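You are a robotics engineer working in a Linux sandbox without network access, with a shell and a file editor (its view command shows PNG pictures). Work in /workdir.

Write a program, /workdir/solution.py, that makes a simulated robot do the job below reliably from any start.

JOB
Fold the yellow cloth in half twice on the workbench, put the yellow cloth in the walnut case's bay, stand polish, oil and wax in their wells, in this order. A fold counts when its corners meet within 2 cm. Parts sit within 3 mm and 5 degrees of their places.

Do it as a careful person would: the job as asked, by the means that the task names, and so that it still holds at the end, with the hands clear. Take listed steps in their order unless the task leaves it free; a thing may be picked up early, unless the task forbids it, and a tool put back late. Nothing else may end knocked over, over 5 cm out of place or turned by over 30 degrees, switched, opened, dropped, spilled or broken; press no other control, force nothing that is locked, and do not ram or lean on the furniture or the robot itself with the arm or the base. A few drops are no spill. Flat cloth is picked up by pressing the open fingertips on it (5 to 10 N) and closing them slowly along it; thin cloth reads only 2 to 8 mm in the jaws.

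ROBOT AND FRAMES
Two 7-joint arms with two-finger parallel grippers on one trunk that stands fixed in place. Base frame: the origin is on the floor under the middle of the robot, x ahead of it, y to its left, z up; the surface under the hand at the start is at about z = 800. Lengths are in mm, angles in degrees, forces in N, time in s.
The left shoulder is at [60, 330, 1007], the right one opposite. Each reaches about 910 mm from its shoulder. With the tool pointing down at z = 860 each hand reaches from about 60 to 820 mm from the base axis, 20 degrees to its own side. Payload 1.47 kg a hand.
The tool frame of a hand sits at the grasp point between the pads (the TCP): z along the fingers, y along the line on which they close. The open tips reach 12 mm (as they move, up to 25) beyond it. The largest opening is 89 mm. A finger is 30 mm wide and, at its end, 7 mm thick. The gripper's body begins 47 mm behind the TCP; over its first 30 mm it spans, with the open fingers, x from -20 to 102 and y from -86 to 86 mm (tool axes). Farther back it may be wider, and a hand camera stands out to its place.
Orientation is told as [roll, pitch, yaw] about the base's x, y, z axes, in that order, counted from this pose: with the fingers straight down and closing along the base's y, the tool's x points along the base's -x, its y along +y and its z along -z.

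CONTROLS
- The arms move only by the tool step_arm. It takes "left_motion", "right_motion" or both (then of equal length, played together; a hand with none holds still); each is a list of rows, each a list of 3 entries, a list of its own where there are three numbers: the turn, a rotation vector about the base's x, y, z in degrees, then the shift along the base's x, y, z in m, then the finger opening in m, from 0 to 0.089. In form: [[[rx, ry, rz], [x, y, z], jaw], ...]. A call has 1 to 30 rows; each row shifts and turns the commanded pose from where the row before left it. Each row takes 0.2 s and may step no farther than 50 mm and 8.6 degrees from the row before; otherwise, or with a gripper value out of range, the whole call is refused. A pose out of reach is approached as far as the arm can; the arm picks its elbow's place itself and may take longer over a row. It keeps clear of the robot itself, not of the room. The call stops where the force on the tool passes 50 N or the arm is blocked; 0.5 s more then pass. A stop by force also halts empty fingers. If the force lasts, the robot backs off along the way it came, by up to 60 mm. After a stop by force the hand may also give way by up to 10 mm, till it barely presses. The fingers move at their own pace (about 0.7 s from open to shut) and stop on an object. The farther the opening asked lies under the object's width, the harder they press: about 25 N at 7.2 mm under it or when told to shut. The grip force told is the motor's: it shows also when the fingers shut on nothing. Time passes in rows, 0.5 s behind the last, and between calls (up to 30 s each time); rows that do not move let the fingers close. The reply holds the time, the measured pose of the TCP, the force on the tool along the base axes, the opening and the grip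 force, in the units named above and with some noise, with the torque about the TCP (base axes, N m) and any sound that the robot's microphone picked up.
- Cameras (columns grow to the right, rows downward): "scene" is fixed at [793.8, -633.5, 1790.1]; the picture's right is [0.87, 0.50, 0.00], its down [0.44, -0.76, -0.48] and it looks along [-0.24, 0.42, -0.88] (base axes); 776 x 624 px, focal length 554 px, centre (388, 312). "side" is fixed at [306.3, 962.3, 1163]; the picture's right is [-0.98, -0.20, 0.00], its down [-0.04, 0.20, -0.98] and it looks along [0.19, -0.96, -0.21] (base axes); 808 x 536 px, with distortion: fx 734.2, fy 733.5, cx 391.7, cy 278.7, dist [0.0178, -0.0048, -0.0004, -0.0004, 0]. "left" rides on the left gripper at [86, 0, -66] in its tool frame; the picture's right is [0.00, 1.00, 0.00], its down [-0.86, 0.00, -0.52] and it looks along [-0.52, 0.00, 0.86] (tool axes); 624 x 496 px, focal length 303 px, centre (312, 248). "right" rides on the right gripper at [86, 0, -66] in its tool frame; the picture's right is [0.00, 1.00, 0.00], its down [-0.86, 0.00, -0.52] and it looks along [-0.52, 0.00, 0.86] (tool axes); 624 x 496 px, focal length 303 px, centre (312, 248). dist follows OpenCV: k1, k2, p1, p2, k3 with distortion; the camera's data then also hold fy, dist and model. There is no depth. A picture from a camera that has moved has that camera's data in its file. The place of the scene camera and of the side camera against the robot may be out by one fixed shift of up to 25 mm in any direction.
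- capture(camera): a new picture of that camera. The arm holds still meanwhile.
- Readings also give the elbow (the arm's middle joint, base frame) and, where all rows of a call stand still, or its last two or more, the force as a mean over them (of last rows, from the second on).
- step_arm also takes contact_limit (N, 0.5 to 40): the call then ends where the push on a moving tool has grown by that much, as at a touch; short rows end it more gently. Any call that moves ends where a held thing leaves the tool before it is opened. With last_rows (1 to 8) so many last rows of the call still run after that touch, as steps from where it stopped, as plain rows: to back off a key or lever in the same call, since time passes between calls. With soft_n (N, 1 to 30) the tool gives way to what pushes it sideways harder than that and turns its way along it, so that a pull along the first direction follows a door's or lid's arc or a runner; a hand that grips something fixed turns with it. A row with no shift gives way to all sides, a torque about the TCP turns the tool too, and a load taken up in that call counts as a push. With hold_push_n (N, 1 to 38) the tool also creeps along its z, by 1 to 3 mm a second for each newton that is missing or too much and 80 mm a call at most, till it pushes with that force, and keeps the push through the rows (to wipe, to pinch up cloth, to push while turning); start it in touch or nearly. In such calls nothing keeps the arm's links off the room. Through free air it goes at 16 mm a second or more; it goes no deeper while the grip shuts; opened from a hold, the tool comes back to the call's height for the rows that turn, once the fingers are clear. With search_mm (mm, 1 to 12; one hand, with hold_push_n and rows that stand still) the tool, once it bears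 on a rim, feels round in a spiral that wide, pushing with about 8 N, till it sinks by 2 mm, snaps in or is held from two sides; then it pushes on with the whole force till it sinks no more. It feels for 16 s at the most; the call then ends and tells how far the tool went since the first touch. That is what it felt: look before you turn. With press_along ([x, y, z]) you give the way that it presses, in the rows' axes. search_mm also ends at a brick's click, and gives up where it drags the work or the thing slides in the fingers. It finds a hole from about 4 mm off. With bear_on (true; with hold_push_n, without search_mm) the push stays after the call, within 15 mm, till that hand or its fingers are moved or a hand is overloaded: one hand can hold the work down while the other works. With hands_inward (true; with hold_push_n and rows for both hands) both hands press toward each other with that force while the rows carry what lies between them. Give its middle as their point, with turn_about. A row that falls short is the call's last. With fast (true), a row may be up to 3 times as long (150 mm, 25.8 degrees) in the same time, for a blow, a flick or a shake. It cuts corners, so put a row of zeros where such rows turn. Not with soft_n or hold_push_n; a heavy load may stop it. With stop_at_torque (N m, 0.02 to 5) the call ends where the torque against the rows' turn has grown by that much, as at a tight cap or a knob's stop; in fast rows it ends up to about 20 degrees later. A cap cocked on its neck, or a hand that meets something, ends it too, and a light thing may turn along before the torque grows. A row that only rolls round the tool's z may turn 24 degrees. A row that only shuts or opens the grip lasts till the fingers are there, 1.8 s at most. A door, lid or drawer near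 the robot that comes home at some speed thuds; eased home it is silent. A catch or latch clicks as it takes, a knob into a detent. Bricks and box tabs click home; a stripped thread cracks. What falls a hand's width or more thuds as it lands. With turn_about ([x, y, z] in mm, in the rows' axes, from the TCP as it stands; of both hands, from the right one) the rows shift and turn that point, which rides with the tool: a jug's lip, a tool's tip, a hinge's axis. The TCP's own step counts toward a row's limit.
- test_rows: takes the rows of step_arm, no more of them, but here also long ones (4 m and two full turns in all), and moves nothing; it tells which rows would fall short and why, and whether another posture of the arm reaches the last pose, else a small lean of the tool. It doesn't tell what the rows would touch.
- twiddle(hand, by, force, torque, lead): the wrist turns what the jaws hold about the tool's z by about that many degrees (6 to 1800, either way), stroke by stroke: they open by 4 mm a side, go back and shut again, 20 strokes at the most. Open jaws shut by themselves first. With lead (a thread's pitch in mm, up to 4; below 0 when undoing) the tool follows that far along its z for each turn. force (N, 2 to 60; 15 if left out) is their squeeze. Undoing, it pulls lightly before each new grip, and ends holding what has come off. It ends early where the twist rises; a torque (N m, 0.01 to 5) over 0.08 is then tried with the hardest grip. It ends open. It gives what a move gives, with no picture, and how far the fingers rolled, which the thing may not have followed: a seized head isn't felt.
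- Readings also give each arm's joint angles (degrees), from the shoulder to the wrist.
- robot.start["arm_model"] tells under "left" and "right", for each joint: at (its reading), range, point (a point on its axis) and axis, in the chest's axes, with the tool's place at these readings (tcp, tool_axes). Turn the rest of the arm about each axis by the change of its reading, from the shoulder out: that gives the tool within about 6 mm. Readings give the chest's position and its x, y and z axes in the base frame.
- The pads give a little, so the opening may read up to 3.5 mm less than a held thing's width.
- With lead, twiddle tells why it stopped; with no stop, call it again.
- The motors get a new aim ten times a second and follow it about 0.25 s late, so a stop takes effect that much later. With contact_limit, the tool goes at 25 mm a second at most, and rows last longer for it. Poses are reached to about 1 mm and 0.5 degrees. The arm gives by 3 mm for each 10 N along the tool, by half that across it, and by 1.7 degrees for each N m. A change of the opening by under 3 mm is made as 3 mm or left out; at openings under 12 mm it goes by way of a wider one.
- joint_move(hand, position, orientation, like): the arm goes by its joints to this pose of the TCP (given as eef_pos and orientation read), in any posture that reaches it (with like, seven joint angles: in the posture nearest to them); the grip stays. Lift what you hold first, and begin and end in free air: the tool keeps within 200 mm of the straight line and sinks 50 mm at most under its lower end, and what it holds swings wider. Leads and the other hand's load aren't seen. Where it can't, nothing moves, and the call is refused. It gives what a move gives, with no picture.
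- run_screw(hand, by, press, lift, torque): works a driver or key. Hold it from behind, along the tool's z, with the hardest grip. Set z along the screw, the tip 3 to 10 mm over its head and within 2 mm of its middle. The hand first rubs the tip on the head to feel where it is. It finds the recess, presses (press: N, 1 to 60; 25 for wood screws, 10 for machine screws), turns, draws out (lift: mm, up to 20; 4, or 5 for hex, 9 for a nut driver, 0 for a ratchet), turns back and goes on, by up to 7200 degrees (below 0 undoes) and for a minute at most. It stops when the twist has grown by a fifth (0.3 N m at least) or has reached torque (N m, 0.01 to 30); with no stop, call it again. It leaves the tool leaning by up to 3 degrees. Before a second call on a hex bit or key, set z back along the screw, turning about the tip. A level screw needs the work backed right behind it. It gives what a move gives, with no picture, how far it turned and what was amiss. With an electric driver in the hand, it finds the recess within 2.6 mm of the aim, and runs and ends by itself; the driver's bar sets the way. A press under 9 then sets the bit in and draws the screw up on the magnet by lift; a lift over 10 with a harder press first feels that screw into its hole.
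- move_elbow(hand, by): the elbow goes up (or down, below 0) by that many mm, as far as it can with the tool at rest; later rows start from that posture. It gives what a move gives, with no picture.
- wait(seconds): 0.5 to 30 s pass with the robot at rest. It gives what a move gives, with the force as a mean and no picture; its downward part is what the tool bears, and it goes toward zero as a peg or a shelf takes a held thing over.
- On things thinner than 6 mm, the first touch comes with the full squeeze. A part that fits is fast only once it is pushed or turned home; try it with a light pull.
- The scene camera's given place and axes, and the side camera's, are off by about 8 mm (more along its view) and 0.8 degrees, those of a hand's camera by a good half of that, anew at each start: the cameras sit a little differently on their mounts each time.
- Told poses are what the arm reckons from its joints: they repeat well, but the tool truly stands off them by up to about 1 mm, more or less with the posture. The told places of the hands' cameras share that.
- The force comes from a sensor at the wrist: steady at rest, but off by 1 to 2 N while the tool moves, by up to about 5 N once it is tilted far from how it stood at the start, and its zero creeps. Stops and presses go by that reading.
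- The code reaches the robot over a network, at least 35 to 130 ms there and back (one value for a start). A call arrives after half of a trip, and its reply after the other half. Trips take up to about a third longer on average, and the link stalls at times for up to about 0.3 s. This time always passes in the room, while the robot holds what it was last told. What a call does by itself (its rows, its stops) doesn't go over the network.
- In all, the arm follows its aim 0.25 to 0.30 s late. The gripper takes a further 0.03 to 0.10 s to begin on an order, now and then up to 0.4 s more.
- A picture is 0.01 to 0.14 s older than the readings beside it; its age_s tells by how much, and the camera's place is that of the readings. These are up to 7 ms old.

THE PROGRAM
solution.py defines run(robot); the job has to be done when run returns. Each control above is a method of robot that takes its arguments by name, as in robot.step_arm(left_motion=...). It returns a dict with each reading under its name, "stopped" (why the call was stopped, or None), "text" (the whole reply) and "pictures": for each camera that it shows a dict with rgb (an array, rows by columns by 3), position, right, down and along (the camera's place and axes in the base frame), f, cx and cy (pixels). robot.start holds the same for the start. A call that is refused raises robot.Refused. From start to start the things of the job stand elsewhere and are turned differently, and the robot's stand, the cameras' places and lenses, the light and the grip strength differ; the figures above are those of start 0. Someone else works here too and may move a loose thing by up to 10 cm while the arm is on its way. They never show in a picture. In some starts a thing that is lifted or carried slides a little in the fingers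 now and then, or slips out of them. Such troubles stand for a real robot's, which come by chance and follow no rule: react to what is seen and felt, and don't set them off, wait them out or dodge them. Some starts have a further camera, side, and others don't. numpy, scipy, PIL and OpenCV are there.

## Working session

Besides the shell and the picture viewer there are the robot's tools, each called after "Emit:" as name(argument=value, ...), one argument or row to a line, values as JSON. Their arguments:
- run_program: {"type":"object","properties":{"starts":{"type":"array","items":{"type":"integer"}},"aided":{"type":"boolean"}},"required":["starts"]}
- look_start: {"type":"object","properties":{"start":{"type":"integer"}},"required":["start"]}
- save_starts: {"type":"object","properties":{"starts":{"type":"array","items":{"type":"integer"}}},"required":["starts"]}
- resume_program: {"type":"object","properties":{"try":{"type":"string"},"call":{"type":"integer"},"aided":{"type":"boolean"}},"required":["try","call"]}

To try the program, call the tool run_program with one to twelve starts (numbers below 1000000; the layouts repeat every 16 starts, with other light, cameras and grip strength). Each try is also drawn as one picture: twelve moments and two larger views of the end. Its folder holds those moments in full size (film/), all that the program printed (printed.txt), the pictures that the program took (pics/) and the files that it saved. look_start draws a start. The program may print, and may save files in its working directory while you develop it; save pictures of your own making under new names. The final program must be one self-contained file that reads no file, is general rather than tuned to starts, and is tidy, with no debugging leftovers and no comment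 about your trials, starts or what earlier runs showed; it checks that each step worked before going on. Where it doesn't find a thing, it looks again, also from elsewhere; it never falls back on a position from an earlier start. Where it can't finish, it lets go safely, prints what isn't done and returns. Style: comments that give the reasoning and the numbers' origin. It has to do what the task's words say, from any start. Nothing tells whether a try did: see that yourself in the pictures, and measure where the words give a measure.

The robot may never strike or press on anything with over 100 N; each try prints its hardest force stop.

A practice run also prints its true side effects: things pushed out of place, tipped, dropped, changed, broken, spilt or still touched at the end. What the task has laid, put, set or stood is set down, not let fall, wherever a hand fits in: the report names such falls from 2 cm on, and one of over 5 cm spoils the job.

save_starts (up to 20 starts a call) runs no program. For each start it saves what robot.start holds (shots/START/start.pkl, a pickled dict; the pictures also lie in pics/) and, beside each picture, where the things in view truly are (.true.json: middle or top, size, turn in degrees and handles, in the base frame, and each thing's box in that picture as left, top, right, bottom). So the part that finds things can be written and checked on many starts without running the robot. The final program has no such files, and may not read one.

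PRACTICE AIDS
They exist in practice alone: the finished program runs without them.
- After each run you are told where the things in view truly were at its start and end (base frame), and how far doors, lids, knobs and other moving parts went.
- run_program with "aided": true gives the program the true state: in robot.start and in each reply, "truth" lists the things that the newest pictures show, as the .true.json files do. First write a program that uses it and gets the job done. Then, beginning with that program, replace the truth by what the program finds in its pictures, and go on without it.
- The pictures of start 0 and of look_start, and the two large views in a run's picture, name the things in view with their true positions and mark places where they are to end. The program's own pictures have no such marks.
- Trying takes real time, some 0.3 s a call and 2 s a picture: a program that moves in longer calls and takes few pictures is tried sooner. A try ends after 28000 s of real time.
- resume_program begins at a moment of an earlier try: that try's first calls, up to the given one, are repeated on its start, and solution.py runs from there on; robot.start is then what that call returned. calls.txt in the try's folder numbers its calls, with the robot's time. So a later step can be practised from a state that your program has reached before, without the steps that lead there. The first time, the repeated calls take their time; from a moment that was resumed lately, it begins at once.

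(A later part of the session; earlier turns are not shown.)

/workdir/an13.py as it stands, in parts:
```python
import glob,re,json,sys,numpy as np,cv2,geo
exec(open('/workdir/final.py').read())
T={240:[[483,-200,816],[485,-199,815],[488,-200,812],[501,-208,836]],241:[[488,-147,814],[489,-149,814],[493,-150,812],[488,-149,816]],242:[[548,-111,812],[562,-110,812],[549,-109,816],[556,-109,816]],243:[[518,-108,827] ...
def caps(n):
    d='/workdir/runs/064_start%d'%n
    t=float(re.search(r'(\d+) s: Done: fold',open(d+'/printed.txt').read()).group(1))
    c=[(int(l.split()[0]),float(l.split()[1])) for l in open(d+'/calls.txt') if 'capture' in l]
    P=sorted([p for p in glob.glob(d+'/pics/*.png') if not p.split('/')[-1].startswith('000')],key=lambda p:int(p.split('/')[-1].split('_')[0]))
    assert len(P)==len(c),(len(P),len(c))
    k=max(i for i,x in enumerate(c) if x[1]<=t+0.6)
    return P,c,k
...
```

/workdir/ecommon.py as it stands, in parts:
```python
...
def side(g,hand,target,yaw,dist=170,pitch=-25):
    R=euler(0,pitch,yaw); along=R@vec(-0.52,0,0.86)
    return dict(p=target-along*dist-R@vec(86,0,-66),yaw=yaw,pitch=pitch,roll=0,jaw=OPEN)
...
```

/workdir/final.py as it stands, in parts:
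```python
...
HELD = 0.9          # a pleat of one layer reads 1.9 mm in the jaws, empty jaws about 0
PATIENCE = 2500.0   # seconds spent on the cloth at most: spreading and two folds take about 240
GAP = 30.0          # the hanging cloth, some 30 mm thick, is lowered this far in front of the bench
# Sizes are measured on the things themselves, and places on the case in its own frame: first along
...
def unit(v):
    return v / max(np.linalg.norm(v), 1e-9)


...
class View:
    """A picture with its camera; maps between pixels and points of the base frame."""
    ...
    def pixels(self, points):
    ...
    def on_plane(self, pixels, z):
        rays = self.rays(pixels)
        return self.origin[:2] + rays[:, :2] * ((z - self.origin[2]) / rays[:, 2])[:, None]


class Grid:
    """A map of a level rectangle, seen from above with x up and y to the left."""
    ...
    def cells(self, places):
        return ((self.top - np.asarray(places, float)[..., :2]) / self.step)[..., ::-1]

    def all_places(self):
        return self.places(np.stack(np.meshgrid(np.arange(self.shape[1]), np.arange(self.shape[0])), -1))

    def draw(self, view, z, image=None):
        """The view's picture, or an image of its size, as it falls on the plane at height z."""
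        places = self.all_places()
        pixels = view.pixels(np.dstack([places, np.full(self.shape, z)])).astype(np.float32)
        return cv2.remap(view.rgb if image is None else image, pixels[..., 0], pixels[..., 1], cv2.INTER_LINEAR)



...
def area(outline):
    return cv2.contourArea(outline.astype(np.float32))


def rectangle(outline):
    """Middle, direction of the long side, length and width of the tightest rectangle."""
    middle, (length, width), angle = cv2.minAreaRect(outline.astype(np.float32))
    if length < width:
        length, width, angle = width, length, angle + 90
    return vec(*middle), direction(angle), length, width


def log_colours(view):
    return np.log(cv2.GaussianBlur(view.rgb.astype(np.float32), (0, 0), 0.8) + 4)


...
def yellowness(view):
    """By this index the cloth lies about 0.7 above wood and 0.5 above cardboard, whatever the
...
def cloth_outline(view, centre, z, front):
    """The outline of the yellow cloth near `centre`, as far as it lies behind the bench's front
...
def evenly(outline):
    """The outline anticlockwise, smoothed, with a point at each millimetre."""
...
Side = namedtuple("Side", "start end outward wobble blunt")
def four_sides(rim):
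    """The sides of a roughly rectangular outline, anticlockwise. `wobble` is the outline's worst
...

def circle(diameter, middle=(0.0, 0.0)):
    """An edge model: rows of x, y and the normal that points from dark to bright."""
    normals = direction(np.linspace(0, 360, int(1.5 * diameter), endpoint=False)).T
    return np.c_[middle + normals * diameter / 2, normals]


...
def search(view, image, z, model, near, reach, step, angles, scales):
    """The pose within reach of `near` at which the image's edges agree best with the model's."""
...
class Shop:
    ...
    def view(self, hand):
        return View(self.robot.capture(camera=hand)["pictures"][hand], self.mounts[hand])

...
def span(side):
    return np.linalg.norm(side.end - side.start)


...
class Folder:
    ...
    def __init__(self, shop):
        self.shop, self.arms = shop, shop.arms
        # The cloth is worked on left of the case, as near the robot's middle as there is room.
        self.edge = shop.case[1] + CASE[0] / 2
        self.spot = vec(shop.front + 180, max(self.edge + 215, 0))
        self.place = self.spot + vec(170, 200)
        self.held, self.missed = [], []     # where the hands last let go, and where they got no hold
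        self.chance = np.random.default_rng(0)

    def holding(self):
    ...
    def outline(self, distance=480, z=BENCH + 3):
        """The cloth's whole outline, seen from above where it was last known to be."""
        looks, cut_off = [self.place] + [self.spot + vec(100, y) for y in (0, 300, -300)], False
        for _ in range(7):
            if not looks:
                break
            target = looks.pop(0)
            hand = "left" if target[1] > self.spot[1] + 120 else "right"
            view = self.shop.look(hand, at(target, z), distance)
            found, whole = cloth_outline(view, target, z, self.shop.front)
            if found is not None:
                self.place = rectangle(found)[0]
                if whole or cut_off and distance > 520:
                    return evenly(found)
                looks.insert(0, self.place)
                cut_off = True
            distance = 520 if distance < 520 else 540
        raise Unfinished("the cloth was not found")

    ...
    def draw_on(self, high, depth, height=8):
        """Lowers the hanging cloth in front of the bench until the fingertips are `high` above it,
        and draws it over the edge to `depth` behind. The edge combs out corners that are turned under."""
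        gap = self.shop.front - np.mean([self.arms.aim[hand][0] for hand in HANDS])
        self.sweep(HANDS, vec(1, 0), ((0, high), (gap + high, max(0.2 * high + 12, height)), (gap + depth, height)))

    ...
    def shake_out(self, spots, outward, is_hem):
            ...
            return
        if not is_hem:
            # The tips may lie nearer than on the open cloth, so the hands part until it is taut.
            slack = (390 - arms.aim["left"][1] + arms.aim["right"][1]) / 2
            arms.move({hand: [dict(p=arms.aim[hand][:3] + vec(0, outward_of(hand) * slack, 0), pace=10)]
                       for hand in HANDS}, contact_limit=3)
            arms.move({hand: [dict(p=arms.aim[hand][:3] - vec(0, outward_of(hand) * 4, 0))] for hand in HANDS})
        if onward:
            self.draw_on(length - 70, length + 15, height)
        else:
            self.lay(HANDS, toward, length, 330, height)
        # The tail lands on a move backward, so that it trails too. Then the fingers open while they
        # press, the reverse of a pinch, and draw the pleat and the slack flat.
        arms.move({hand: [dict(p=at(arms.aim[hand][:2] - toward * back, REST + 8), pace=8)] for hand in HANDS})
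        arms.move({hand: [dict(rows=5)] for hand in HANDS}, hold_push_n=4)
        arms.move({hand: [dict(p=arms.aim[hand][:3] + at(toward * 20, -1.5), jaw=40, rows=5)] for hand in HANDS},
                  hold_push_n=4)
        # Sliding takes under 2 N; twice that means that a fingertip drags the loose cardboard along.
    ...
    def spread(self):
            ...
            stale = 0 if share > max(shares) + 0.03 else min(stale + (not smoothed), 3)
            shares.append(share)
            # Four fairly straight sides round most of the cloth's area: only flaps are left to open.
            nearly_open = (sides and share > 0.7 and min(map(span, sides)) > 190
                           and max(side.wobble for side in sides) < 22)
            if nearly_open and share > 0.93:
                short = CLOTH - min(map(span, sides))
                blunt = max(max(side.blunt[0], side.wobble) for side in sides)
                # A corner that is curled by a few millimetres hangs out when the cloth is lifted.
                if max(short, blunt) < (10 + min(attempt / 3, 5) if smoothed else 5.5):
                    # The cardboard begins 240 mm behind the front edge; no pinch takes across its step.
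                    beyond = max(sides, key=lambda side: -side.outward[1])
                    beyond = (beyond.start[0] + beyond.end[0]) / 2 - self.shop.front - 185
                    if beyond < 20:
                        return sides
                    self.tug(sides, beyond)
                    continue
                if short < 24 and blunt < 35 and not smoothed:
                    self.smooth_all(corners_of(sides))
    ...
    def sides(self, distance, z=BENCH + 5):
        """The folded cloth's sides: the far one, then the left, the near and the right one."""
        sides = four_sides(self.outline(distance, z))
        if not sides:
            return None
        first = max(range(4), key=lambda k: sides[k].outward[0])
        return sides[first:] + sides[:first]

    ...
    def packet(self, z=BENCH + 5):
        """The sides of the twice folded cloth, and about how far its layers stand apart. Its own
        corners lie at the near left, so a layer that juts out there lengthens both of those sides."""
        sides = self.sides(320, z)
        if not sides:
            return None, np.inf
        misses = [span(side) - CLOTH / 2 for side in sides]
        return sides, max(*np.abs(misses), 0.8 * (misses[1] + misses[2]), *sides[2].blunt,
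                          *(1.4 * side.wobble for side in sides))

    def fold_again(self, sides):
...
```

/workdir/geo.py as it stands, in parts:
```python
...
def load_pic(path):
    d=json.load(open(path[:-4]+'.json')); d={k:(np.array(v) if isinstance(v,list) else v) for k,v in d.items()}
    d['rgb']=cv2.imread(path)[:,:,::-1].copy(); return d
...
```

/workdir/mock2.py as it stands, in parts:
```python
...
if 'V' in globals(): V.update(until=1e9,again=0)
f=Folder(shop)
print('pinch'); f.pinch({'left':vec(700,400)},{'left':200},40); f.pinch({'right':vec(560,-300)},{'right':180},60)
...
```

View /workdir/v/bay064.png

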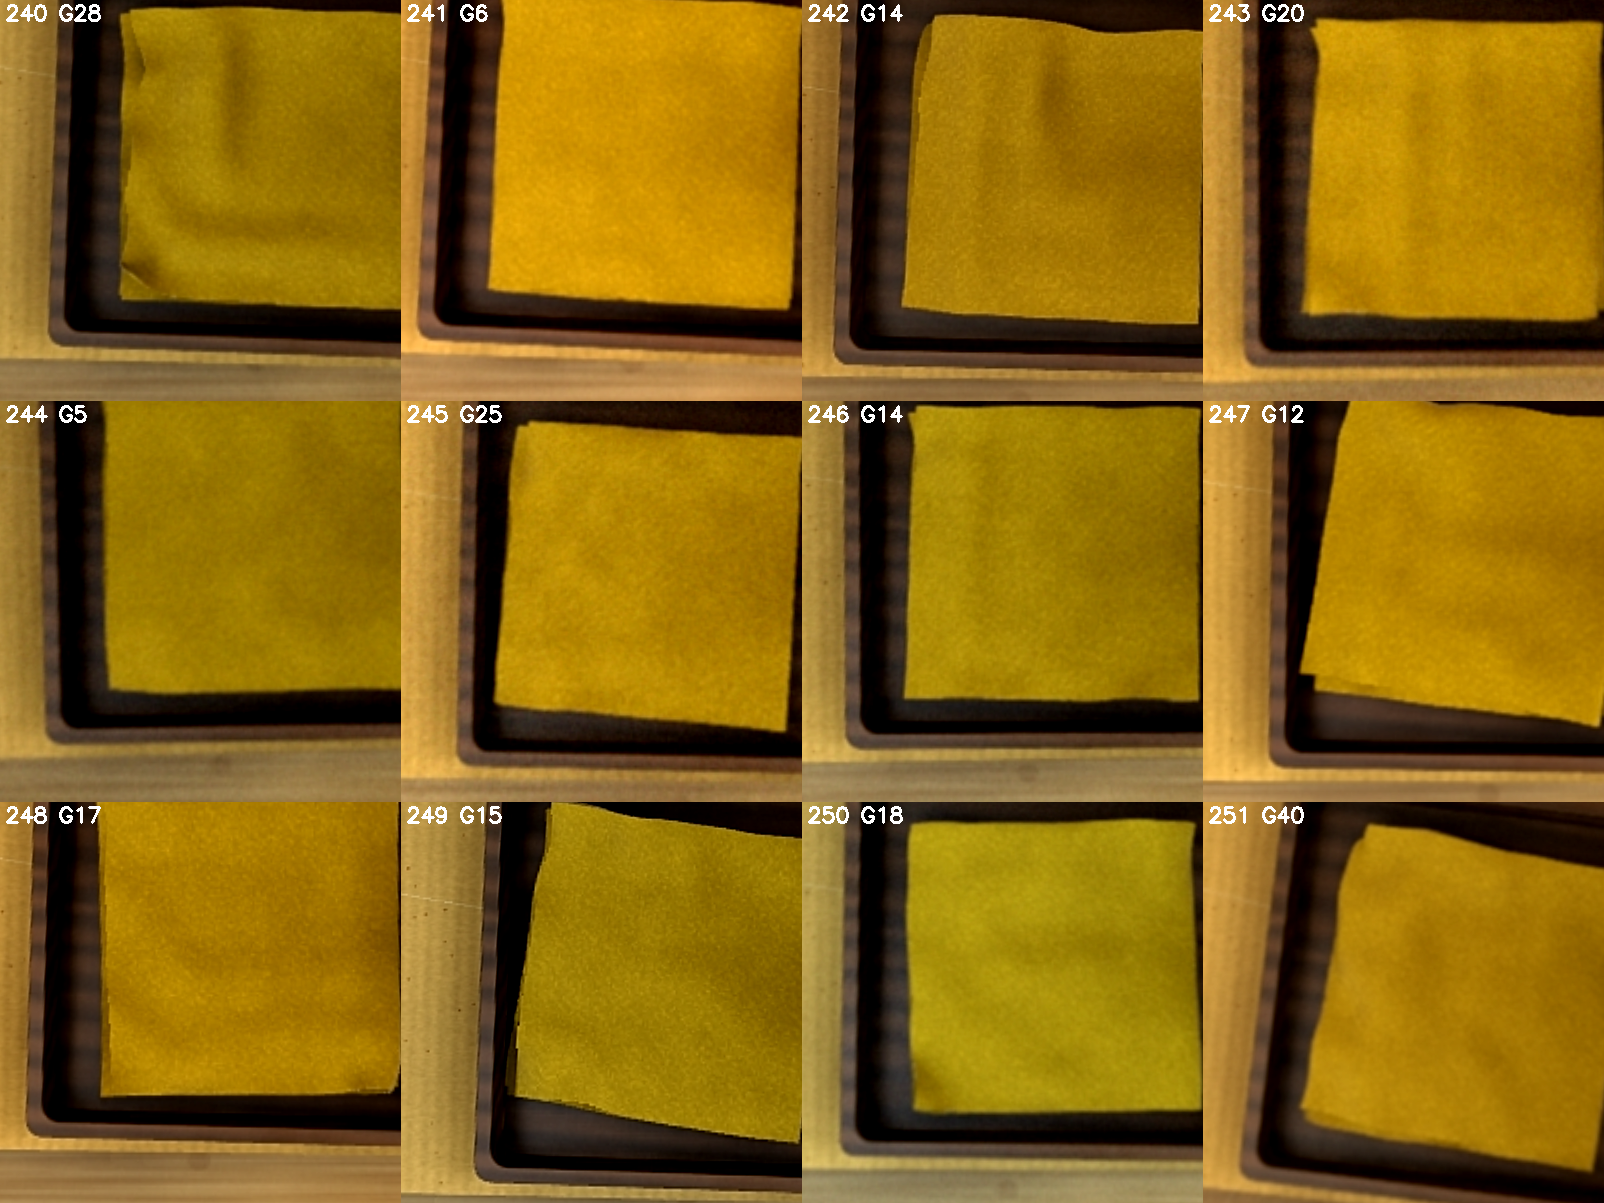

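```bash
cd /workdir; cat > an14.py <<'E'
from an13 import *
rows=[]
for n in T:
    P,c,k=caps(n); out=[]; tiles=[]
    front={0:200,1:200,3:200,8:200,10:200,9:304}.get(n%16,252)
    for j in range(k,k-9,-1):
        v=View(geo.load_pic(P[j])); hand=P[j].split('_')[-1][0]
        cen=v.on_plane([[312,180]],803)[0]
        o,whole=cloth_outline(v,cen,803,front)
        if o is None or not whole: continue
        rim=evenly(o); s=four_sides(rim)
        if not s: continue
        f=max(range(4),key=lambda q:s[q].outward[0]); s=s[f:]+s[:f]
        out.append('%s%d sp%s w%s b%s'%(hand,k-j,[int(span(x)) for x in s],[int(x.wobble) for x in s],[int(x.blunt[0]) for x in s]))
        if j<k-1:
            big=area(rim)>20000*1.5
            G=Grid(rectangle(rim)[0],170 if big else 100,0.85 if big else 0.5); im=G.draw(v,803)[:400,:400,::-1].copy()
            im=np.clip((im.astype(float)-np.percentile(im,50)*0.35)*1.35,0,255).astype(np.uint8)
            cv2.putText(im,'%d -%d'%(n,k-j),(5,20),0,0.7,(255,255,255),2); tiles.append(im)
        if area(rim)>70000: break
    C=np.array(T[n],float); print(n,'G%.0f'%np.linalg.norm(C[:,None]-C[None],axis=2).max(),' | '.join(out[::-1]))
    if n in (240,245,251): rows.append(np.hstack(tiles[::-1][:2]+tiles[:1]))
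cv2.imwrite('/workdir/v/pre064.png',np.vstack(rows))
E
python3 an14.py
```

```text
240 G28 r5 sp[293, 294, 288, 292] w[1, 1, 1, 1] b[4, 7, 4, 7] | r4 sp[293, 144, 293, 146] w[1, 0, 1, 0] b[1, 0, 4, 7] | r2 sp[144, 150, 146, 148] w[3, 0, 0, 1] b[3, 7, 3, 1] | r1 sp[151, 149, 149, 152] w[1, 1, 0, 0] b[2, 2, 2, 2] | r0 sp[150, 150, 151, 154] w[1, 1, 0, 0] b[2, 3, 1, 2]
241 G6 r5 sp[299, 296, 288, 296] w[1, 1, 1, 1] b[2, 5, 3, 0] | r4 sp[297, 148, 297, 147] w[2, 0, 2, 0] b[0, 0, 4, 4] | r2 sp[146, 154, 149, 149] w[0, 0, 0, 0] b[1, 3, 3, 2] | r1 sp[154, 156, 155, 155] w[0, 1, 0, 0] b[2, 1, 2, 3] | r0 sp[153, 157, 155, 157] w[1, 1, 0, 0] b[1, 1, 2, 2]
242 G14 r5 sp[290, 286, 290, 290] w[3, 1, 0, 1] b[1, 5, 8, 3] | r4 sp[291, 141, 297, 147] w[1, 0, 1, 0] b[0, 1, 7, 3] | r2 sp[141, 149, 154, 148] w[2, 3, 1, 0] b[0, 10, 5, 5] | r1 sp[149, 154, 152, 147] w[2, 1, 0, 0] b[1, 8, 2, 2] | r0 sp[149, 155, 152, 148] w[2, 1, 0, 1] b[1, 10, 2, 2]
243 G20 r5 sp[291, 285, 289, 288] w[4, 1, 1, 1] b[0, 5, 4, 4] | r4 sp[291, 141, 291, 144] w[2, 0, 1, 0] b[3, 1, 4, 5] | r2 sp[138, 152, 151, 147] w[0, 0, 0, 0] b[2, 4, 1, 7] | r1 sp[143, 150, 158, 152] w[0, 1, 1, 0] b[1, 0, 2, 6] | r0 sp[143, 152, 156, 154] w[0, 1, 2, 0] b[0, 0, 2, 6]
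244 G5 r5 sp[291, 288, 290, 293] w[1, 1, 3, 1] b[0, 6, 3, 3] | r4 sp[292, 145, 298, 146] w[3, 0, 2, 1] b[2, 1, 7, 6] | r2 sp[143, 151, 153, 149] w[0, 1, 0, 0] b[2, 2, 7, 2] | r1 sp[152, 155, 156, 151] w[1, 0, 0, 0] b[0, 1, 6, 2] | r0 sp[153, 156, 157, 154] w[1, 1, 0, 0] b[0, 2, 5, 1]
245 G25 r5 sp[287, 286, 285, 285] w[1, 1, 1, 1] b[0, 1, 10, 4] | r4 sp[286, 142, 292, 143] w[2, 0, 2, 1] b[0, 1, 5, 6] | r2 sp[141, 143, 145, 146] w[1, 0, 1, 0] b[2, 3, 2, 2] | r1 sp[148, 145, 155, 149] w[1, 1, 1, 0] b[1, 4, 2, 4] | r0 sp[149, 145, 153, 151] w[1, 1, 1, 1] b[0, 4, 1, 2]
246 G14 r5 sp[289, 286, 286, 286] w[0, 1, 1, 1] b[1, 5, 4, 3] | r4 sp[291, 141, 287, 144] w[0, 1, 0, 1] b[1, 10, 3, 1] | r2 sp[140, 148, 146, 144] w[1, 0, 1, 0] b[0, 4, 2, 2] | r1 sp[148, 148, 151, 150] w[0, 1, 1, 1] b[3, 0, 0, 4] | r0 sp[147, 150, 151, 152] w[0, 0, 1, 1] b[2, 1, 1, 2]
247 G12 r5 sp[296, 296, 297, 294] w[3, 1, 1, 3] b[4, 3, 4, 0] | r4 sp[297, 148, 302, 146] w[0, 1, 1, 1] b[0, 0, 6, 3] | r2 sp[142, 144, 151, 151] w[5, 1, 0, 0] b[0, 3, 1, 2] | r1 sp[151, 151, 165, 157] w[4, 0, 0, 0] b[3, 0, 6, 6] | r0 sp[151, 153, 163, 158] w[4, 1, 0, 1] b[1, 1, 7, 5]
248 G17 r5 sp[292, 293, 289, 298] w[1, 0, 2, 1] b[3, 7, 3, 5] | r4 sp[298, 147, 295, 146] w[1, 1, 1, 1] b[12, 1, 3, 2] | r2 sp[146, 150, 148, 149] w[1, 0, 1, 0] b[1, 3, 0, 7] | r1 sp[152, 152, 152, 153] w[0, 1, 1, 0] b[3, 0, 0, 4] | r0 sp[153, 154, 152, 155] w[0, 0, 1, 0] b[1, 2, 0, 6]
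249 G15 r5 sp[295, 294, 291, 294] w[1, 2, 0, 2] b[5, 4, 3, 3] | r4 sp[297, 145, 297, 147] w[2, 1, 1, 0] b[0, 1, 2, 6] | r2 sp[143, 152, 148, 149] w[0, 0, 1, 0] b[1, 3, 5, 1] | r1 sp[152, 149, 155, 156] w[1, 2, 0, 0] b[3, 0, 4, 4] | r0 sp[151, 152, 155, 157] w[1, 1, 0, 0] b[3, 1, 3, 3]
250 G18 r5 sp[287, 290, 282, 289] w[0, 1, 1, 2] b[3, 3, 3, 1] | r4 sp[286, 142, 288, 142] w[2, 0, 1, 0] b[1, 0, 2, 5] | r2 sp[136, 144, 146, 144] w[4, 1, 0, 0] b[1, 3, 3, 1] | r1 sp[149, 148, 148, 150] w[1, 0, 0, 0] b[2, 4, 1, 3] | r0 sp[145, 149, 149, 151] w[1, 1, 0, 0] b[1, 4, 3, 2]
251 G40 r6 sp[290, 290, 295, 286] w[2, 2, 1, 1] b[1, 5, 4, 3] | r5 sp[292, 142, 302, 147] w[2, 2, 2, 0] b[0, 9, 8, 5] | r2 sp[144, 150, 149, 151] w[4, 1, 0, 0] b[3, 11, 2, 1] | r1 sp[149, 158, 152, 151] w[1, 3, 0, 0] b[1, 6, 6, 1] | r0 sp[150, 160, 150, 154] w[0, 1, 0, 1] b[0, 8, 4, 0]
```

View /workdir/v/pre064.png

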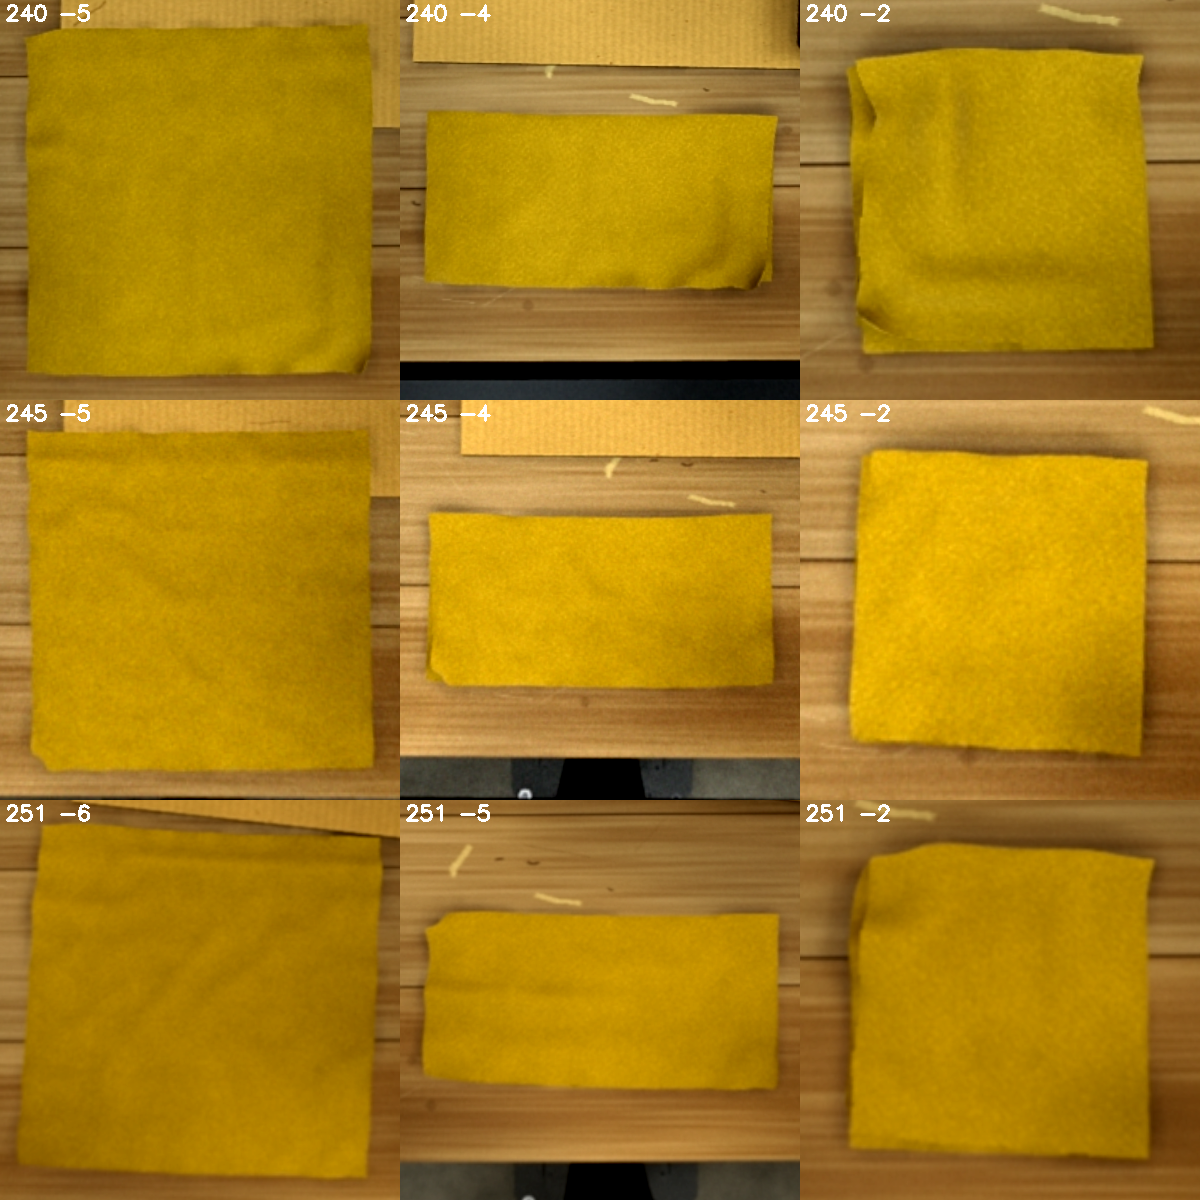

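```bash
cd /workdir; python3 - <<'E'
import glob,re,numpy as np
def arrs(l): return [eval(x) for x in re.findall(r'\[[^\]]*\]',l)]
def Cs(l): return np.array(eval(re.search(r'(\[\[.*\]\])',l).group(1)))
rows=[]; trans=[]
for f in sorted(glob.glob('/workdir/runs/05[6-9]*/log.txt')+glob.glob('/workdir/runs/06[0-3]*/log.txt')):
    L=open(f).read().split('\n'); C=None; cur=None; flat=None; sm=False; prev=None; act=''
    for l in L+['M1']:
        if 'cap right [[' in l or 'cap left [[' in l: C=Cs(l)
        if l.startswith('SMOOTHING'): act='S'
        if l.startswith('ROUND'): act='R'
        if l.startswith('flat?'):
            a=arrs(l); share=float(l.split()[1]); b=max(max(a[2]),max(a[1])); flat=dict(b=max(a[2]),w=max(a[1]),short=289-min(a[0]),z=C[:,2].max()-801,act=act,share=share)
            if share>0.93 and act=='S' and prev: trans.append((prev['b'],flat['b'],flat['z']))
            prev=flat
        if l.startswith('M1'):
            if cur: rows.append(cur)
            cur=dict(flat or {},f=f[14:27],G=[]) ; flat=None
        if l.startswith('seen1') and cur is not None and 's1' not in cur: cur['s1']=arrs(l)
        if l.startswith('seen2') and cur is not None:
            a=arrs(l); m=np.array(a[0])+0.5-144.5; fl=max(*np.abs(m),0.8*(m[1]+m[2]),a[2][2]+.5,a[2][3]+.5,*(1.4*(np.array(a[1])+.5)))
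            cur['G'].append((round(fl),round(np.linalg.norm(C[:,None]-C[None],axis=2).max()),a[2][1]))
rows=[r for r in rows if 'b' in r]
print(len(rows),'flat blunt hist',np.bincount([r['b'] for r in rows]))
print('after smoothing blunt hist',np.bincount([min(t[1],20) for t in trans]))
for lo,hi in ((0,5),(5,7),(7,8),(8,10),(10,20)):
    R=[r for r in rows if lo<=r['b']<hi]; ok=[r for r in R if r['G'] and r['G'][0][0]<13]
    print((lo,hi),len(R),'reach M2',sum(bool(r['G']) for r in R),'packet ok',len(ok),'G',sorted(r['G'][0][1] for r in ok),'| after',[g[1] for r in ok for g in r['G'][1:] if g[0]<11])
print('hidden ones')
for r in rows:
    if r['G'] and r['G'][0][0]<13 and r['G'][0][1]>19: print(r['f'],'b',r['b'],'z',r['z'],r['act'],r.get('s1'),r['G'])
print('good ones')
for r in rows:
    if r['G'] and r['G'][0][0]<13 and r['G'][0][1]<=19: print('b',r['b'],'z',r['z'],r['act'],r.get('s1')[0],r['s1'][2],r['G'][0])
E
```

```text
69 flat blunt hist [ 0  1  1  3 10 20  9  6  9  3  3  2  2]
after smoothing blunt hist [ 0  1  0  5  8 22 16  7 11  7  3  8  3  1  0  1  0  1  1  1 11]
(0, 5) 15 reach M2 13 packet ok 6 G [12, 12, 14, 15, 16, 26] | after [17, 16, 9, 9, 7, 7]
(5, 7) 29 reach M2 24 packet ok 12 G [13, 13, 14, 14, 15, 15, 16, 16, 17, 19, 40, 74] | after [23, 18, 24, 16, 6, 9, 10, 7, 6, 14, 14, 10, 12, 12, 22, 11, 11, 9, 6, 6, 7]
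(7, 8) 6 reach M2 5 packet ok 3 G [15, 15, 28] | after [6]
(8, 10) 12 reach M2 9 packet ok 5 G [10, 15, 16, 18, 21] | after [13, 9, 7, 16, 18]
(10, 20) 7 reach M2 5 packet ok 3 G [17, 23, 25] | after [17, 19]
hidden ones
059_start198/ b 5 z 6 S [[290, 142, 296, 147], [2, 0, 2, 1], [1, 1, 3, 6]] [(6, 74, 6), (9, 23, 8), (10, 18, 5)]
059_start200/ b 7 z 3 S [[286, 142, 298, 147], [4, 1, 2, 1], [1, 1, 5, 6]] [(9, 28, 8), (33, 33, 2)]
059_start206/ b 11 z 6 S [[293, 143, 294, 144], [1, 2, 1, 1], [7, 12, 4, 7]] [(6, 23, 3), (41, 39, 6), (12, 49, 3)]
062_start223/ b 8 z 3 S [[290, 144, 291, 143], [2, 1, 2, 1], [0, 2, 7, 3]] [(9, 21, 5), (4, 9, 4), (4, 7, 3)]
063_start229/ b 4 z 8 S [[290, 145, 296, 145], [2, 0, 1, 0], [8, 0, 3, 6]] [(11, 26, 3), (58, 85, 3)]
063_start230/ b 5 z 4 R [[289, 145, 299, 144], [2, 0, 2, 1], [1, 1, 9, 5]] [(8, 40, 3), (55, 72, 3)]
063_start232/ b 12 z 3 S [[291, 143, 295, 148], [2, 0, 5, 0], [1, 1, 3, 9]] [(8, 25, 0), (50, 62, 3)]
good ones
b 9 z 9 S [290, 143, 295, 145] [0, 0, 4, 8] (11, 18, 6)
b 7 z 4 S [289, 147, 292, 137] [6, 1, 5, 8] (8, 15, 7)
b 5 z 10 S [294, 145, 292, 143] [7, 1, 0, 6] (8, 19, 1)
b 4 z 4 S [294, 143, 294, 145] [1, 11, 2, 3] (5, 15, 4)
b 5 z 4 S [290, 145, 295, 145] [0, 1, 7, 5] (9, 14, 4)
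b 8 z 4 S [287, 144, 299, 143] [0, 1, 7, 7] (6, 16, 3)
b 6 z 8 S [287, 143, 296, 146] [0, 2, 5, 6] (6, 13, 6)
b 8 z 5 S [287, 144, 296, 142] [2, 1, 3, 7] (6, 10, 8)
b 7 z 4 S [287, 144, 293, 144] [10, 1, 4, 3] (6, 15, 4)
b 6 z 6 S [287, 146, 295, 144] [0, 0, 7, 4] (11, 15, 5)
b 4 z 6 S [289, 146, 296, 143] [0, 0, 5, 5] (9, 12, 3)
b 10 z 7 S [291, 145, 294, 144] [0, 0, 4, 6] (8, 17, 7)
b 5 z 8 S [289, 145, 290, 143] [1, 0, 4, 5] (6, 16, 2)
b 4 z 11 S [287, 141, 295, 146] [1, 8, 7, 7] (10, 16, 10)
b 5 z 4 S [291, 145, 294, 143] [1, 0, 5, 5] (10, 16, 4)
b 6 z 8 S [285, 145, 296, 144] [1, 0, 7, 5] (6, 17, 3)
b 8 z 4 S [288, 144, 292, 144] [1, 2, 4, 4] (11, 15, 4)
b 4 z 5 R [289, 143, 298, 146] [0, 2, 5, 6] (9, 14, 2)
b 5 z 14 S [289, 145, 296, 144] [1, 0, 5, 4] (7, 14, 4)
b 5 z 5 S [290, 144, 294, 144] [1, 0, 6, 7] (8, 15, 13)
b 4 z 3 R [291, 145, 297, 144] [1, 0, 6, 4] (6, 12, 4)
b 5 z 16 S [292, 145, 296, 143] [1, 0, 2, 3] (6, 13, 6)
```

```bash
cd /workdir; cat > an15.py <<'E'
from an13 import *
import pickle
S=[]
for f in sorted(glob.glob('/workdir/runs/059*/log.txt')+glob.glob('/workdir/runs/06[0-3]*/log.txt')):
    d=f[:-8]; P=sorted([p for p in glob.glob(d+'/pics/*.png') if not p.split('/')[-1].startswith('000')],key=lambda p:int(p.split('/')[-1].split('_')[0]))
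    L=open(f).read().split('\n'); k=-1; C=None
    if sum(' cap ' in l for l in L)!=len(P): print('skip',d); continue
    for l in L:
        if ' cap ' in l:
            k+=1; m=re.search(r'(\[\[.*\]\])',l); C=np.array(eval(m.group(1)),float) if m else None
        if l.startswith('seen2') and C is not None:
            a=[eval(x) for x in re.findall(r'\[[^\]]*\]',l)]; m=np.array(a[0])+0.5-144.5; fl=max(*np.abs(m),0.8*(m[1]+m[2]),a[2][2]+.5,a[2][3]+.5,*(1.4*(np.array(a[1])+.5)))
            if fl<13: S.append((d[14:],P[k],C))
for n in T:
    P,c,k=caps(n); S.append(('064_%d'%n,P[k],np.array(T[n],float)))
D=[]
for name,p,C in S:
    v=View(geo.load_pic(p)); z=818 if C[:,2].min()>810 else 805
    o,_=cloth_outline(v,C.mean(0)[:2]+(70,-70),z,150); s=four_sides(evenly(o)); f=max(range(4),key=lambda q:s[q].outward[0]); s=s[f:]+s[:f]
    D.append((name,p,C,z,[tuple(x) for x in s]))
pickle.dump(D,open('/workdir/v/packs.pkl','wb')); print(len(D))
E
python3 an15.py; cat > an16.py <<'E'
from an13 import *
import pickle
def shade(view,sides,z):
    near=sides[2]; along=unit(near.end-near.start)
    u,w=np.meshgrid(np.arange(3,30.),np.arange(3,30.)); 
    def patch(u,w):
        pts=near.start+u[...,None]*along-w[...,None]*near.outward
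        px=view.pixels(np.dstack([pts,np.full(u.shape,z)])).astype(np.float32)
        return cv2.remap(log_colours(view)[...,0],px,None,cv2.INTER_LINEAR),cv2.remap(yellowness(view),px,None,cv2.INTER_LINEAR)
    return patch(u,w),patch(u*2+10,w*2+10)
R=[]
for name,p,C,z,s in pickle.load(open('/workdir/v/packs.pkl','rb')):
    v=View(geo.load_pic(p)); s=[Side(*x) for x in s]
    o,_=cloth_outline(v,C.mean(0)[:2]+(70,-70),z,150)
    G=Grid(s[2].start,45); m=np.zeros(G.shape,np.uint8); cv2.fillPoly(m,[G.cells(o).round().astype(np.int32)],1)
    m=cv2.erode(m,np.ones((7,7)))>0; red=G.draw(v,z,log_colours(v)[...,0]); dist=np.linalg.norm(G.all_places()-s[2].start,axis=2)
    ref=np.median(red[m]); dark=ref-np.percentile(red[m&(dist<32)],3)
    g=np.linalg.norm(C[:,None]-C[None],axis=2).max(); im=cv2.resize(G.draw(v,z)[:55,35:,::-1],None,fx=3,fy=3)
    R.append((dark,name,g,C[:,2].max()-C[:,2].min(),z,im))
R.sort(key=lambda r:-r[0])
for r in R[:30]: print('%.2f %s G%.0f dz%.0f z%d'%r[:5])
print('rest with dz>=10:',['%.2f G%.0f dz%.0f'%(r[0],r[2],r[3]) for r in R[30:] if r[3]>=10])
E
python3 an16.py
```

```text
92
0.58 064_249 G15 dz3 z818
0.34 062_start217 G19 dz5 z818
0.32 064_240 G28 dz24 z818
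0.30 062_start208 G23 dz10 z818
0.29 059_start206 G23 dz9 z805
0.22 062_start217 G17 dz4 z805
0.21 059_start198 G26 dz11 z805
0.19 064_250 G18 dz18 z818
0.15 063_start228 G22 dz21 z818
0.14 059_start198 G26 dz13 z818
0.14 063_start227 G14 dz3 z805
0.13 059_start202 G11 dz7 z805
0.13 059_start202 G19 dz16 z805
0.13 059_start198 G18 dz7 z818
0.12 063_start227 G14 dz3 z805
0.12 059_start198 G23 dz6 z805
0.12 059_start201 G18 dz5 z805
0.12 064_248 G17 dz15 z818
0.10 063_start232 G25 dz4 z805
0.10 062_start223 G21 dz2 z805
0.10 061_start203 G8 dz5 z818
0.09 062_start220 G13 dz11 z818
0.08 064_243 G20 dz15 z818
0.08 063_start225 G25 dz10 z805
0.08 059_start200 G28 dz2 z805
0.08 062_start213 G17 dz9 z805
0.08 062_start222 G16 dz4 z805
0.07 063_start228 G17 dz13 z805
0.07 063_start228 G12 dz12 z805
0.07 063_start228 G12 dz12 z805
rest with dz>=10: ['0.07 G25 dz10', '0.07 G12 dz11', '0.06 G49 dz10', '0.06 G24 dz13', '0.05 G26 dz14', '0.05 G40 dz12']
```

```bash
cd /workdir; cp final.py old/final_064.py; python3 - <<'E'
s=open('/workdir/final.py').read()
def rep(a,b,n=1):
    global s
    assert s.count(a)==n,(s.count(a),a)
    s=s.replace(a,b)
rep('''PATIENCE = 2500.0   # seconds spent on the cloth at most: spreading and two folds take about 240
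''','''PATIENCE = 5200.0   # seconds spent on the cloth at most: some 16 rounds of spreading and folding
''')
rep('''

def circle(diameter''','''

def shade(view, rim, corner, z):
    """The share by which the cloth is darker at its darkest within 32 mm of a corner than it is
    round about. The outermost 3 mm are left out, as they blur into the ground."""
    grid = Grid(corner, 45)
    inside = cv2.fillPoly(np.zeros(grid.shape, np.uint8), [grid.cells(rim).round().astype(np.int32)], 1)
    inside = cv2.erode(inside, np.ones((7, 7))) > 0
    near = inside & (np.linalg.norm(grid.all_places() - corner, axis=2) < 32)
    red = grid.draw(view, z, log_colours(view)[..., 0])
    return float(np.median(red[inside]) - np.percentile(red[near], 3)) if near.any() else 1.0


def circle(diameter''')
rep('''        self.chance = np.random.default_rng(0)
''','''        self.view = self.rim = None         # the newest picture of the cloth, and its outline there
        self.chance = np.random.default_rng(0)
''')
rep('''                    return evenly(found)
''','''                    self.view, self.rim = view, evenly(found)
                    return self.rim
''')
rep('''        corners lie at the near left, so a layer that juts out there lengthens both of those sides."""''',
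'''        corners lie at the near left, so a layer that juts out there lengthens both of those sides.
        One that stands curled up leaves the outline square, but is some 15 % darker underneath
        once it is 20 mm high."""''')
rep('''                          *(1.4 * side.wobble for side in sides))
''','''                          *(1.4 * side.wobble for side in sides), 75 * shade(self.view, self.rim, sides[2].start, z))
''')
rep('''                # A corner that is curled by a few millimetres hangs out when the cloth is lifted.
                if max(short, blunt) < (10 + min(attempt / 3, 5) if smoothed else 5.5):
''','''                # A corner that is turned in keeps its crease through the folds, and its tip lies twice
                # as far in as the outline is blunt. So 10 mm are put up with only as a last resort.
                passable = short < 10 + min(attempt / 3, 5) and blunt < 9.5 + np.clip(attempt / 4 - 5, 0, 5)
                if smoothed and passable or max(short, blunt) < 5.5:
''')
rep('''            self.draw_on(length - 70, length + 15, height)
''','''            # The fingertips come down well onto the cardboard: at its edge they would shove it along.
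            self.draw_on(length - 70, max(length + 15, 297), height)
''')
open('/workdir/final.py','w').write(s)
E
python3 chk.py final.py | grep -v "unused local"; awk 'length>120' final.py
cat > an17.py <<'E'
from an13 import *
import pickle
R=[]
for name,p,C,z,s in pickle.load(open('/workdir/v/packs.pkl','rb')):
    v=View(geo.load_pic(p)); o,_=cloth_outline(v,C.mean(0)[:2]+(70,-70),z,150)
    R.append((75*shade(v,evenly(o),s[2][0],z),name,np.linalg.norm(C[:,None]-C[None],axis=2).max(),z))
R.sort(reverse=True); print([('%.1f'%r[0],r[1][-3:],int(r[2]),r[3]) for r in R[:22]])
E
python3 an17.py
sed -i 's/^f=Folder(shop)/f=Folder(shop); f.view=View(pic); f.rim=rect((330,0),144,144); shade0=shade; shade=lambda *a:0*shade0(*a)/; s/=2200/=5000/' mock2.py; python3 mock2.py /workdir/final.py > /tmp/c.txt 2>&1; diff /tmp/b.txt /tmp/c.txt | cut -c1-140 | head -30; grep -v "step_arm$\|capture$\|move_elbow$" runs/064_start24[03]/calls.txt | head
```

```text
unused top {'run'}
Arms unused set() missing set()
View unused set() missing set()
Grid unused set() missing set()
Unfinished unused set() missing set()
Shop unused set() missing set()
Folder unused set() missing set()
Stower unused set() missing set()
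[('43.7', '249', 15, 818), ('24.0', '217', 19, 818), ('23.8', '240', 28, 818), ('22.7', '208', 22, 818), ('21.2', '206', 22, 805), ('16.9', '217', 17, 805), ('15.4', '198', 26, 805), ('14.4', '250', 18, 818), ('11.3', '228', 21, 818), ('10.3', '198', 26, 818), ('10.3', '227', 14, 805), ('10.1', '202', 11, 805), ('9.3', '227', 14, 805), ('9.0', '198', 23, 805), ('9.0', '201', 17, 805), ('8.4', '198', 17, 818), ('8.1', '202', 19, 805), ('8.0', '248', 17, 818), ('7.9', '232', 25, 805), ('7.7', '223', 21, 805), ('7.5', '203', 7, 818), ('6.2', '243', 19, 818)]
35,41c35,41
<    20 ('l', [474.0, 182.3, 849.0], 4.0) ('r', [474.0, -96.3, 849.0], 4.0) {}
<    3 ('l', [462.0, 182.3, 833.0], 4.0) ('r', [462.0, -96.3, 833.0], 4.0) {}
<    5 ('l', [462.0, 182.3, 833.0], 4.0) ('r', [462.0, -96.3, 833.0], 4.0) {'hold_push_n': 4}
<    5 ('l', [482.0, 182.3, 831.5], 40.0) ('r', [482.0, -96.3, 831.5], 40.0) {'hold_push_n': 4}
<    3 ('l', [506.0, 182.3, 831.5], 40.0) ('r', [506.0, -96.3, 831.5], 40.0) {'hold_push_n': 4}
<    2 ('l', [506.0, 182.3, 902.4], 40.0) ('r', [506.0, -96.3, 902.4], 40.0) {}
<    1 ('l', [500.0, 200.0, 890.0], 36.0) ('r', [500.0, -60.0, 890.0], 36.0) {}
---
>    20 ('l', [497.0, 182.3, 849.0], 4.0) ('r', [497.0, -96.3, 849.0], 4.0) {}
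>    3 ('l', [485.0, 182.3, 833.0], 4.0) ('r', [485.0, -96.3, 833.0], 4.0) {}
>    5 ('l', [485.0, 182.3, 833.0], 4.0) ('r', [485.0, -96.3, 833.0], 4.0) {'hold_push_n': 4}
>    5 ('l', [505.0, 182.3, 831.5], 40.0) ('r', [505.0, -96.3, 831.5], 40.0) {'hold_push_n': 4}
>    3 ('l', [529.0, 182.3, 831.5], 40.0) ('r', [529.0, -96.3, 831.5], 40.0) {'hold_push_n': 4}
>    2 ('l', [529.0, 182.3, 902.4], 40.0) ('r', [529.0, -96.3, 902.4], 40.0) {}
>    2 ('l', [500.0, 200.0, 890.0], 36.0) ('r', [500.0, -60.0, 890.0], 36.0) {}
77,82c77,82
<    20 ('l', [474.0, 152.5, 849.0], 4.0) ('r', [474.0, -66.5, 849.0], 4.0) {}
<    3 ('l', [462.0, 152.5, 833.0], 4.0) ('r', [462.0, -66.5, 833.0], 4.0) {}
<    5 ('l', [462.0, 152.5, 833.0], 4.0) ('r', [462.0, -66.5, 833.0], 4.0) {'hold_push_n': 4}
<    5 ('l', [482.0, 152.5, 831.5], 40.0) ('r', [482.0, -66.5, 831.5], 40.0) {'hold_push_n': 4}
<    3 ('l', [506.0, 152.5, 831.5], 40.0) ('r', [506.0, -66.5, 831.5], 40.0) {'hold_push_n': 4}
<    2 ('l', [506.0, 152.5, 902.4], 40.0) ('r', [506.0, -66.5, 902.4], 40.0) {}
---
>    20 ('l', [497.0, 152.5, 849.0], 4.0) ('r', [497.0, -66.5, 849.0], 4.0) {}
>    3 ('l', [485.0, 152.5, 833.0], 4.0) ('r', [485.0, -66.5, 833.0], 4.0) {}
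>    5 ('l', [485.0, 152.5, 833.0], 4.0) ('r', [485.0, -66.5, 833.0], 4.0) {'hold_push_n': 4}
>    5 ('l', [505.0, 152.5, 831.5], 40.0) ('r', [505.0, -66.5, 831.5], 40.0) {'hold_push_n': 4}
>    3 ('l', [529.0, 152.5, 831.5], 40.0) ('r', [529.0, -66.5, 831.5], 40.0) {'hold_push_n': 4}
>    2 ('l', [529.0, 152.5, 902.4], 40.0) ('r', [529.0, -66.5, 902.4], 40.0) {}
```

```bash
cd /workdir; sed 's/^PATIENCE = 5200.0 /PATIENCE = 720.0  /' final.py > solution.py; diff final.py solution.py; tail -12 /tmp/c.txt | cut -c1-120
```

```text
35c35
< PATIENCE = 5200.0   # seconds spent on the cloth at most: some 16 rounds of spreading and folding
---
> PATIENCE = 720.0    # seconds spent on the cloth at most: some 16 rounds of spreading and folding
   5 ('l', [402.0, 200.0, 1050.0], 29.0) ('r', [330.0, -450.0, 1080.0], 40.0) {}
# run
16 s: Done: find the case.
27 s: Stopped, because the cloth was not found. Not done: fold the cloth twice and put it in the bay; stand the polish i
0 s: Done: find the case.
0 s: Done: fold the cloth twice and put it in the bay.
84 s: Stopped, because the polish does not stand in its well. Not done: stand the polish in its well; stand the oil in i
0 s: Done: find the case.
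0 s: Done: fold the cloth twice and put it in the bay.
9 s: Done: stand the polish in its well.
13 s: Done: stand the oil in its well.
16 s: Done: stand the wax in its well.
```

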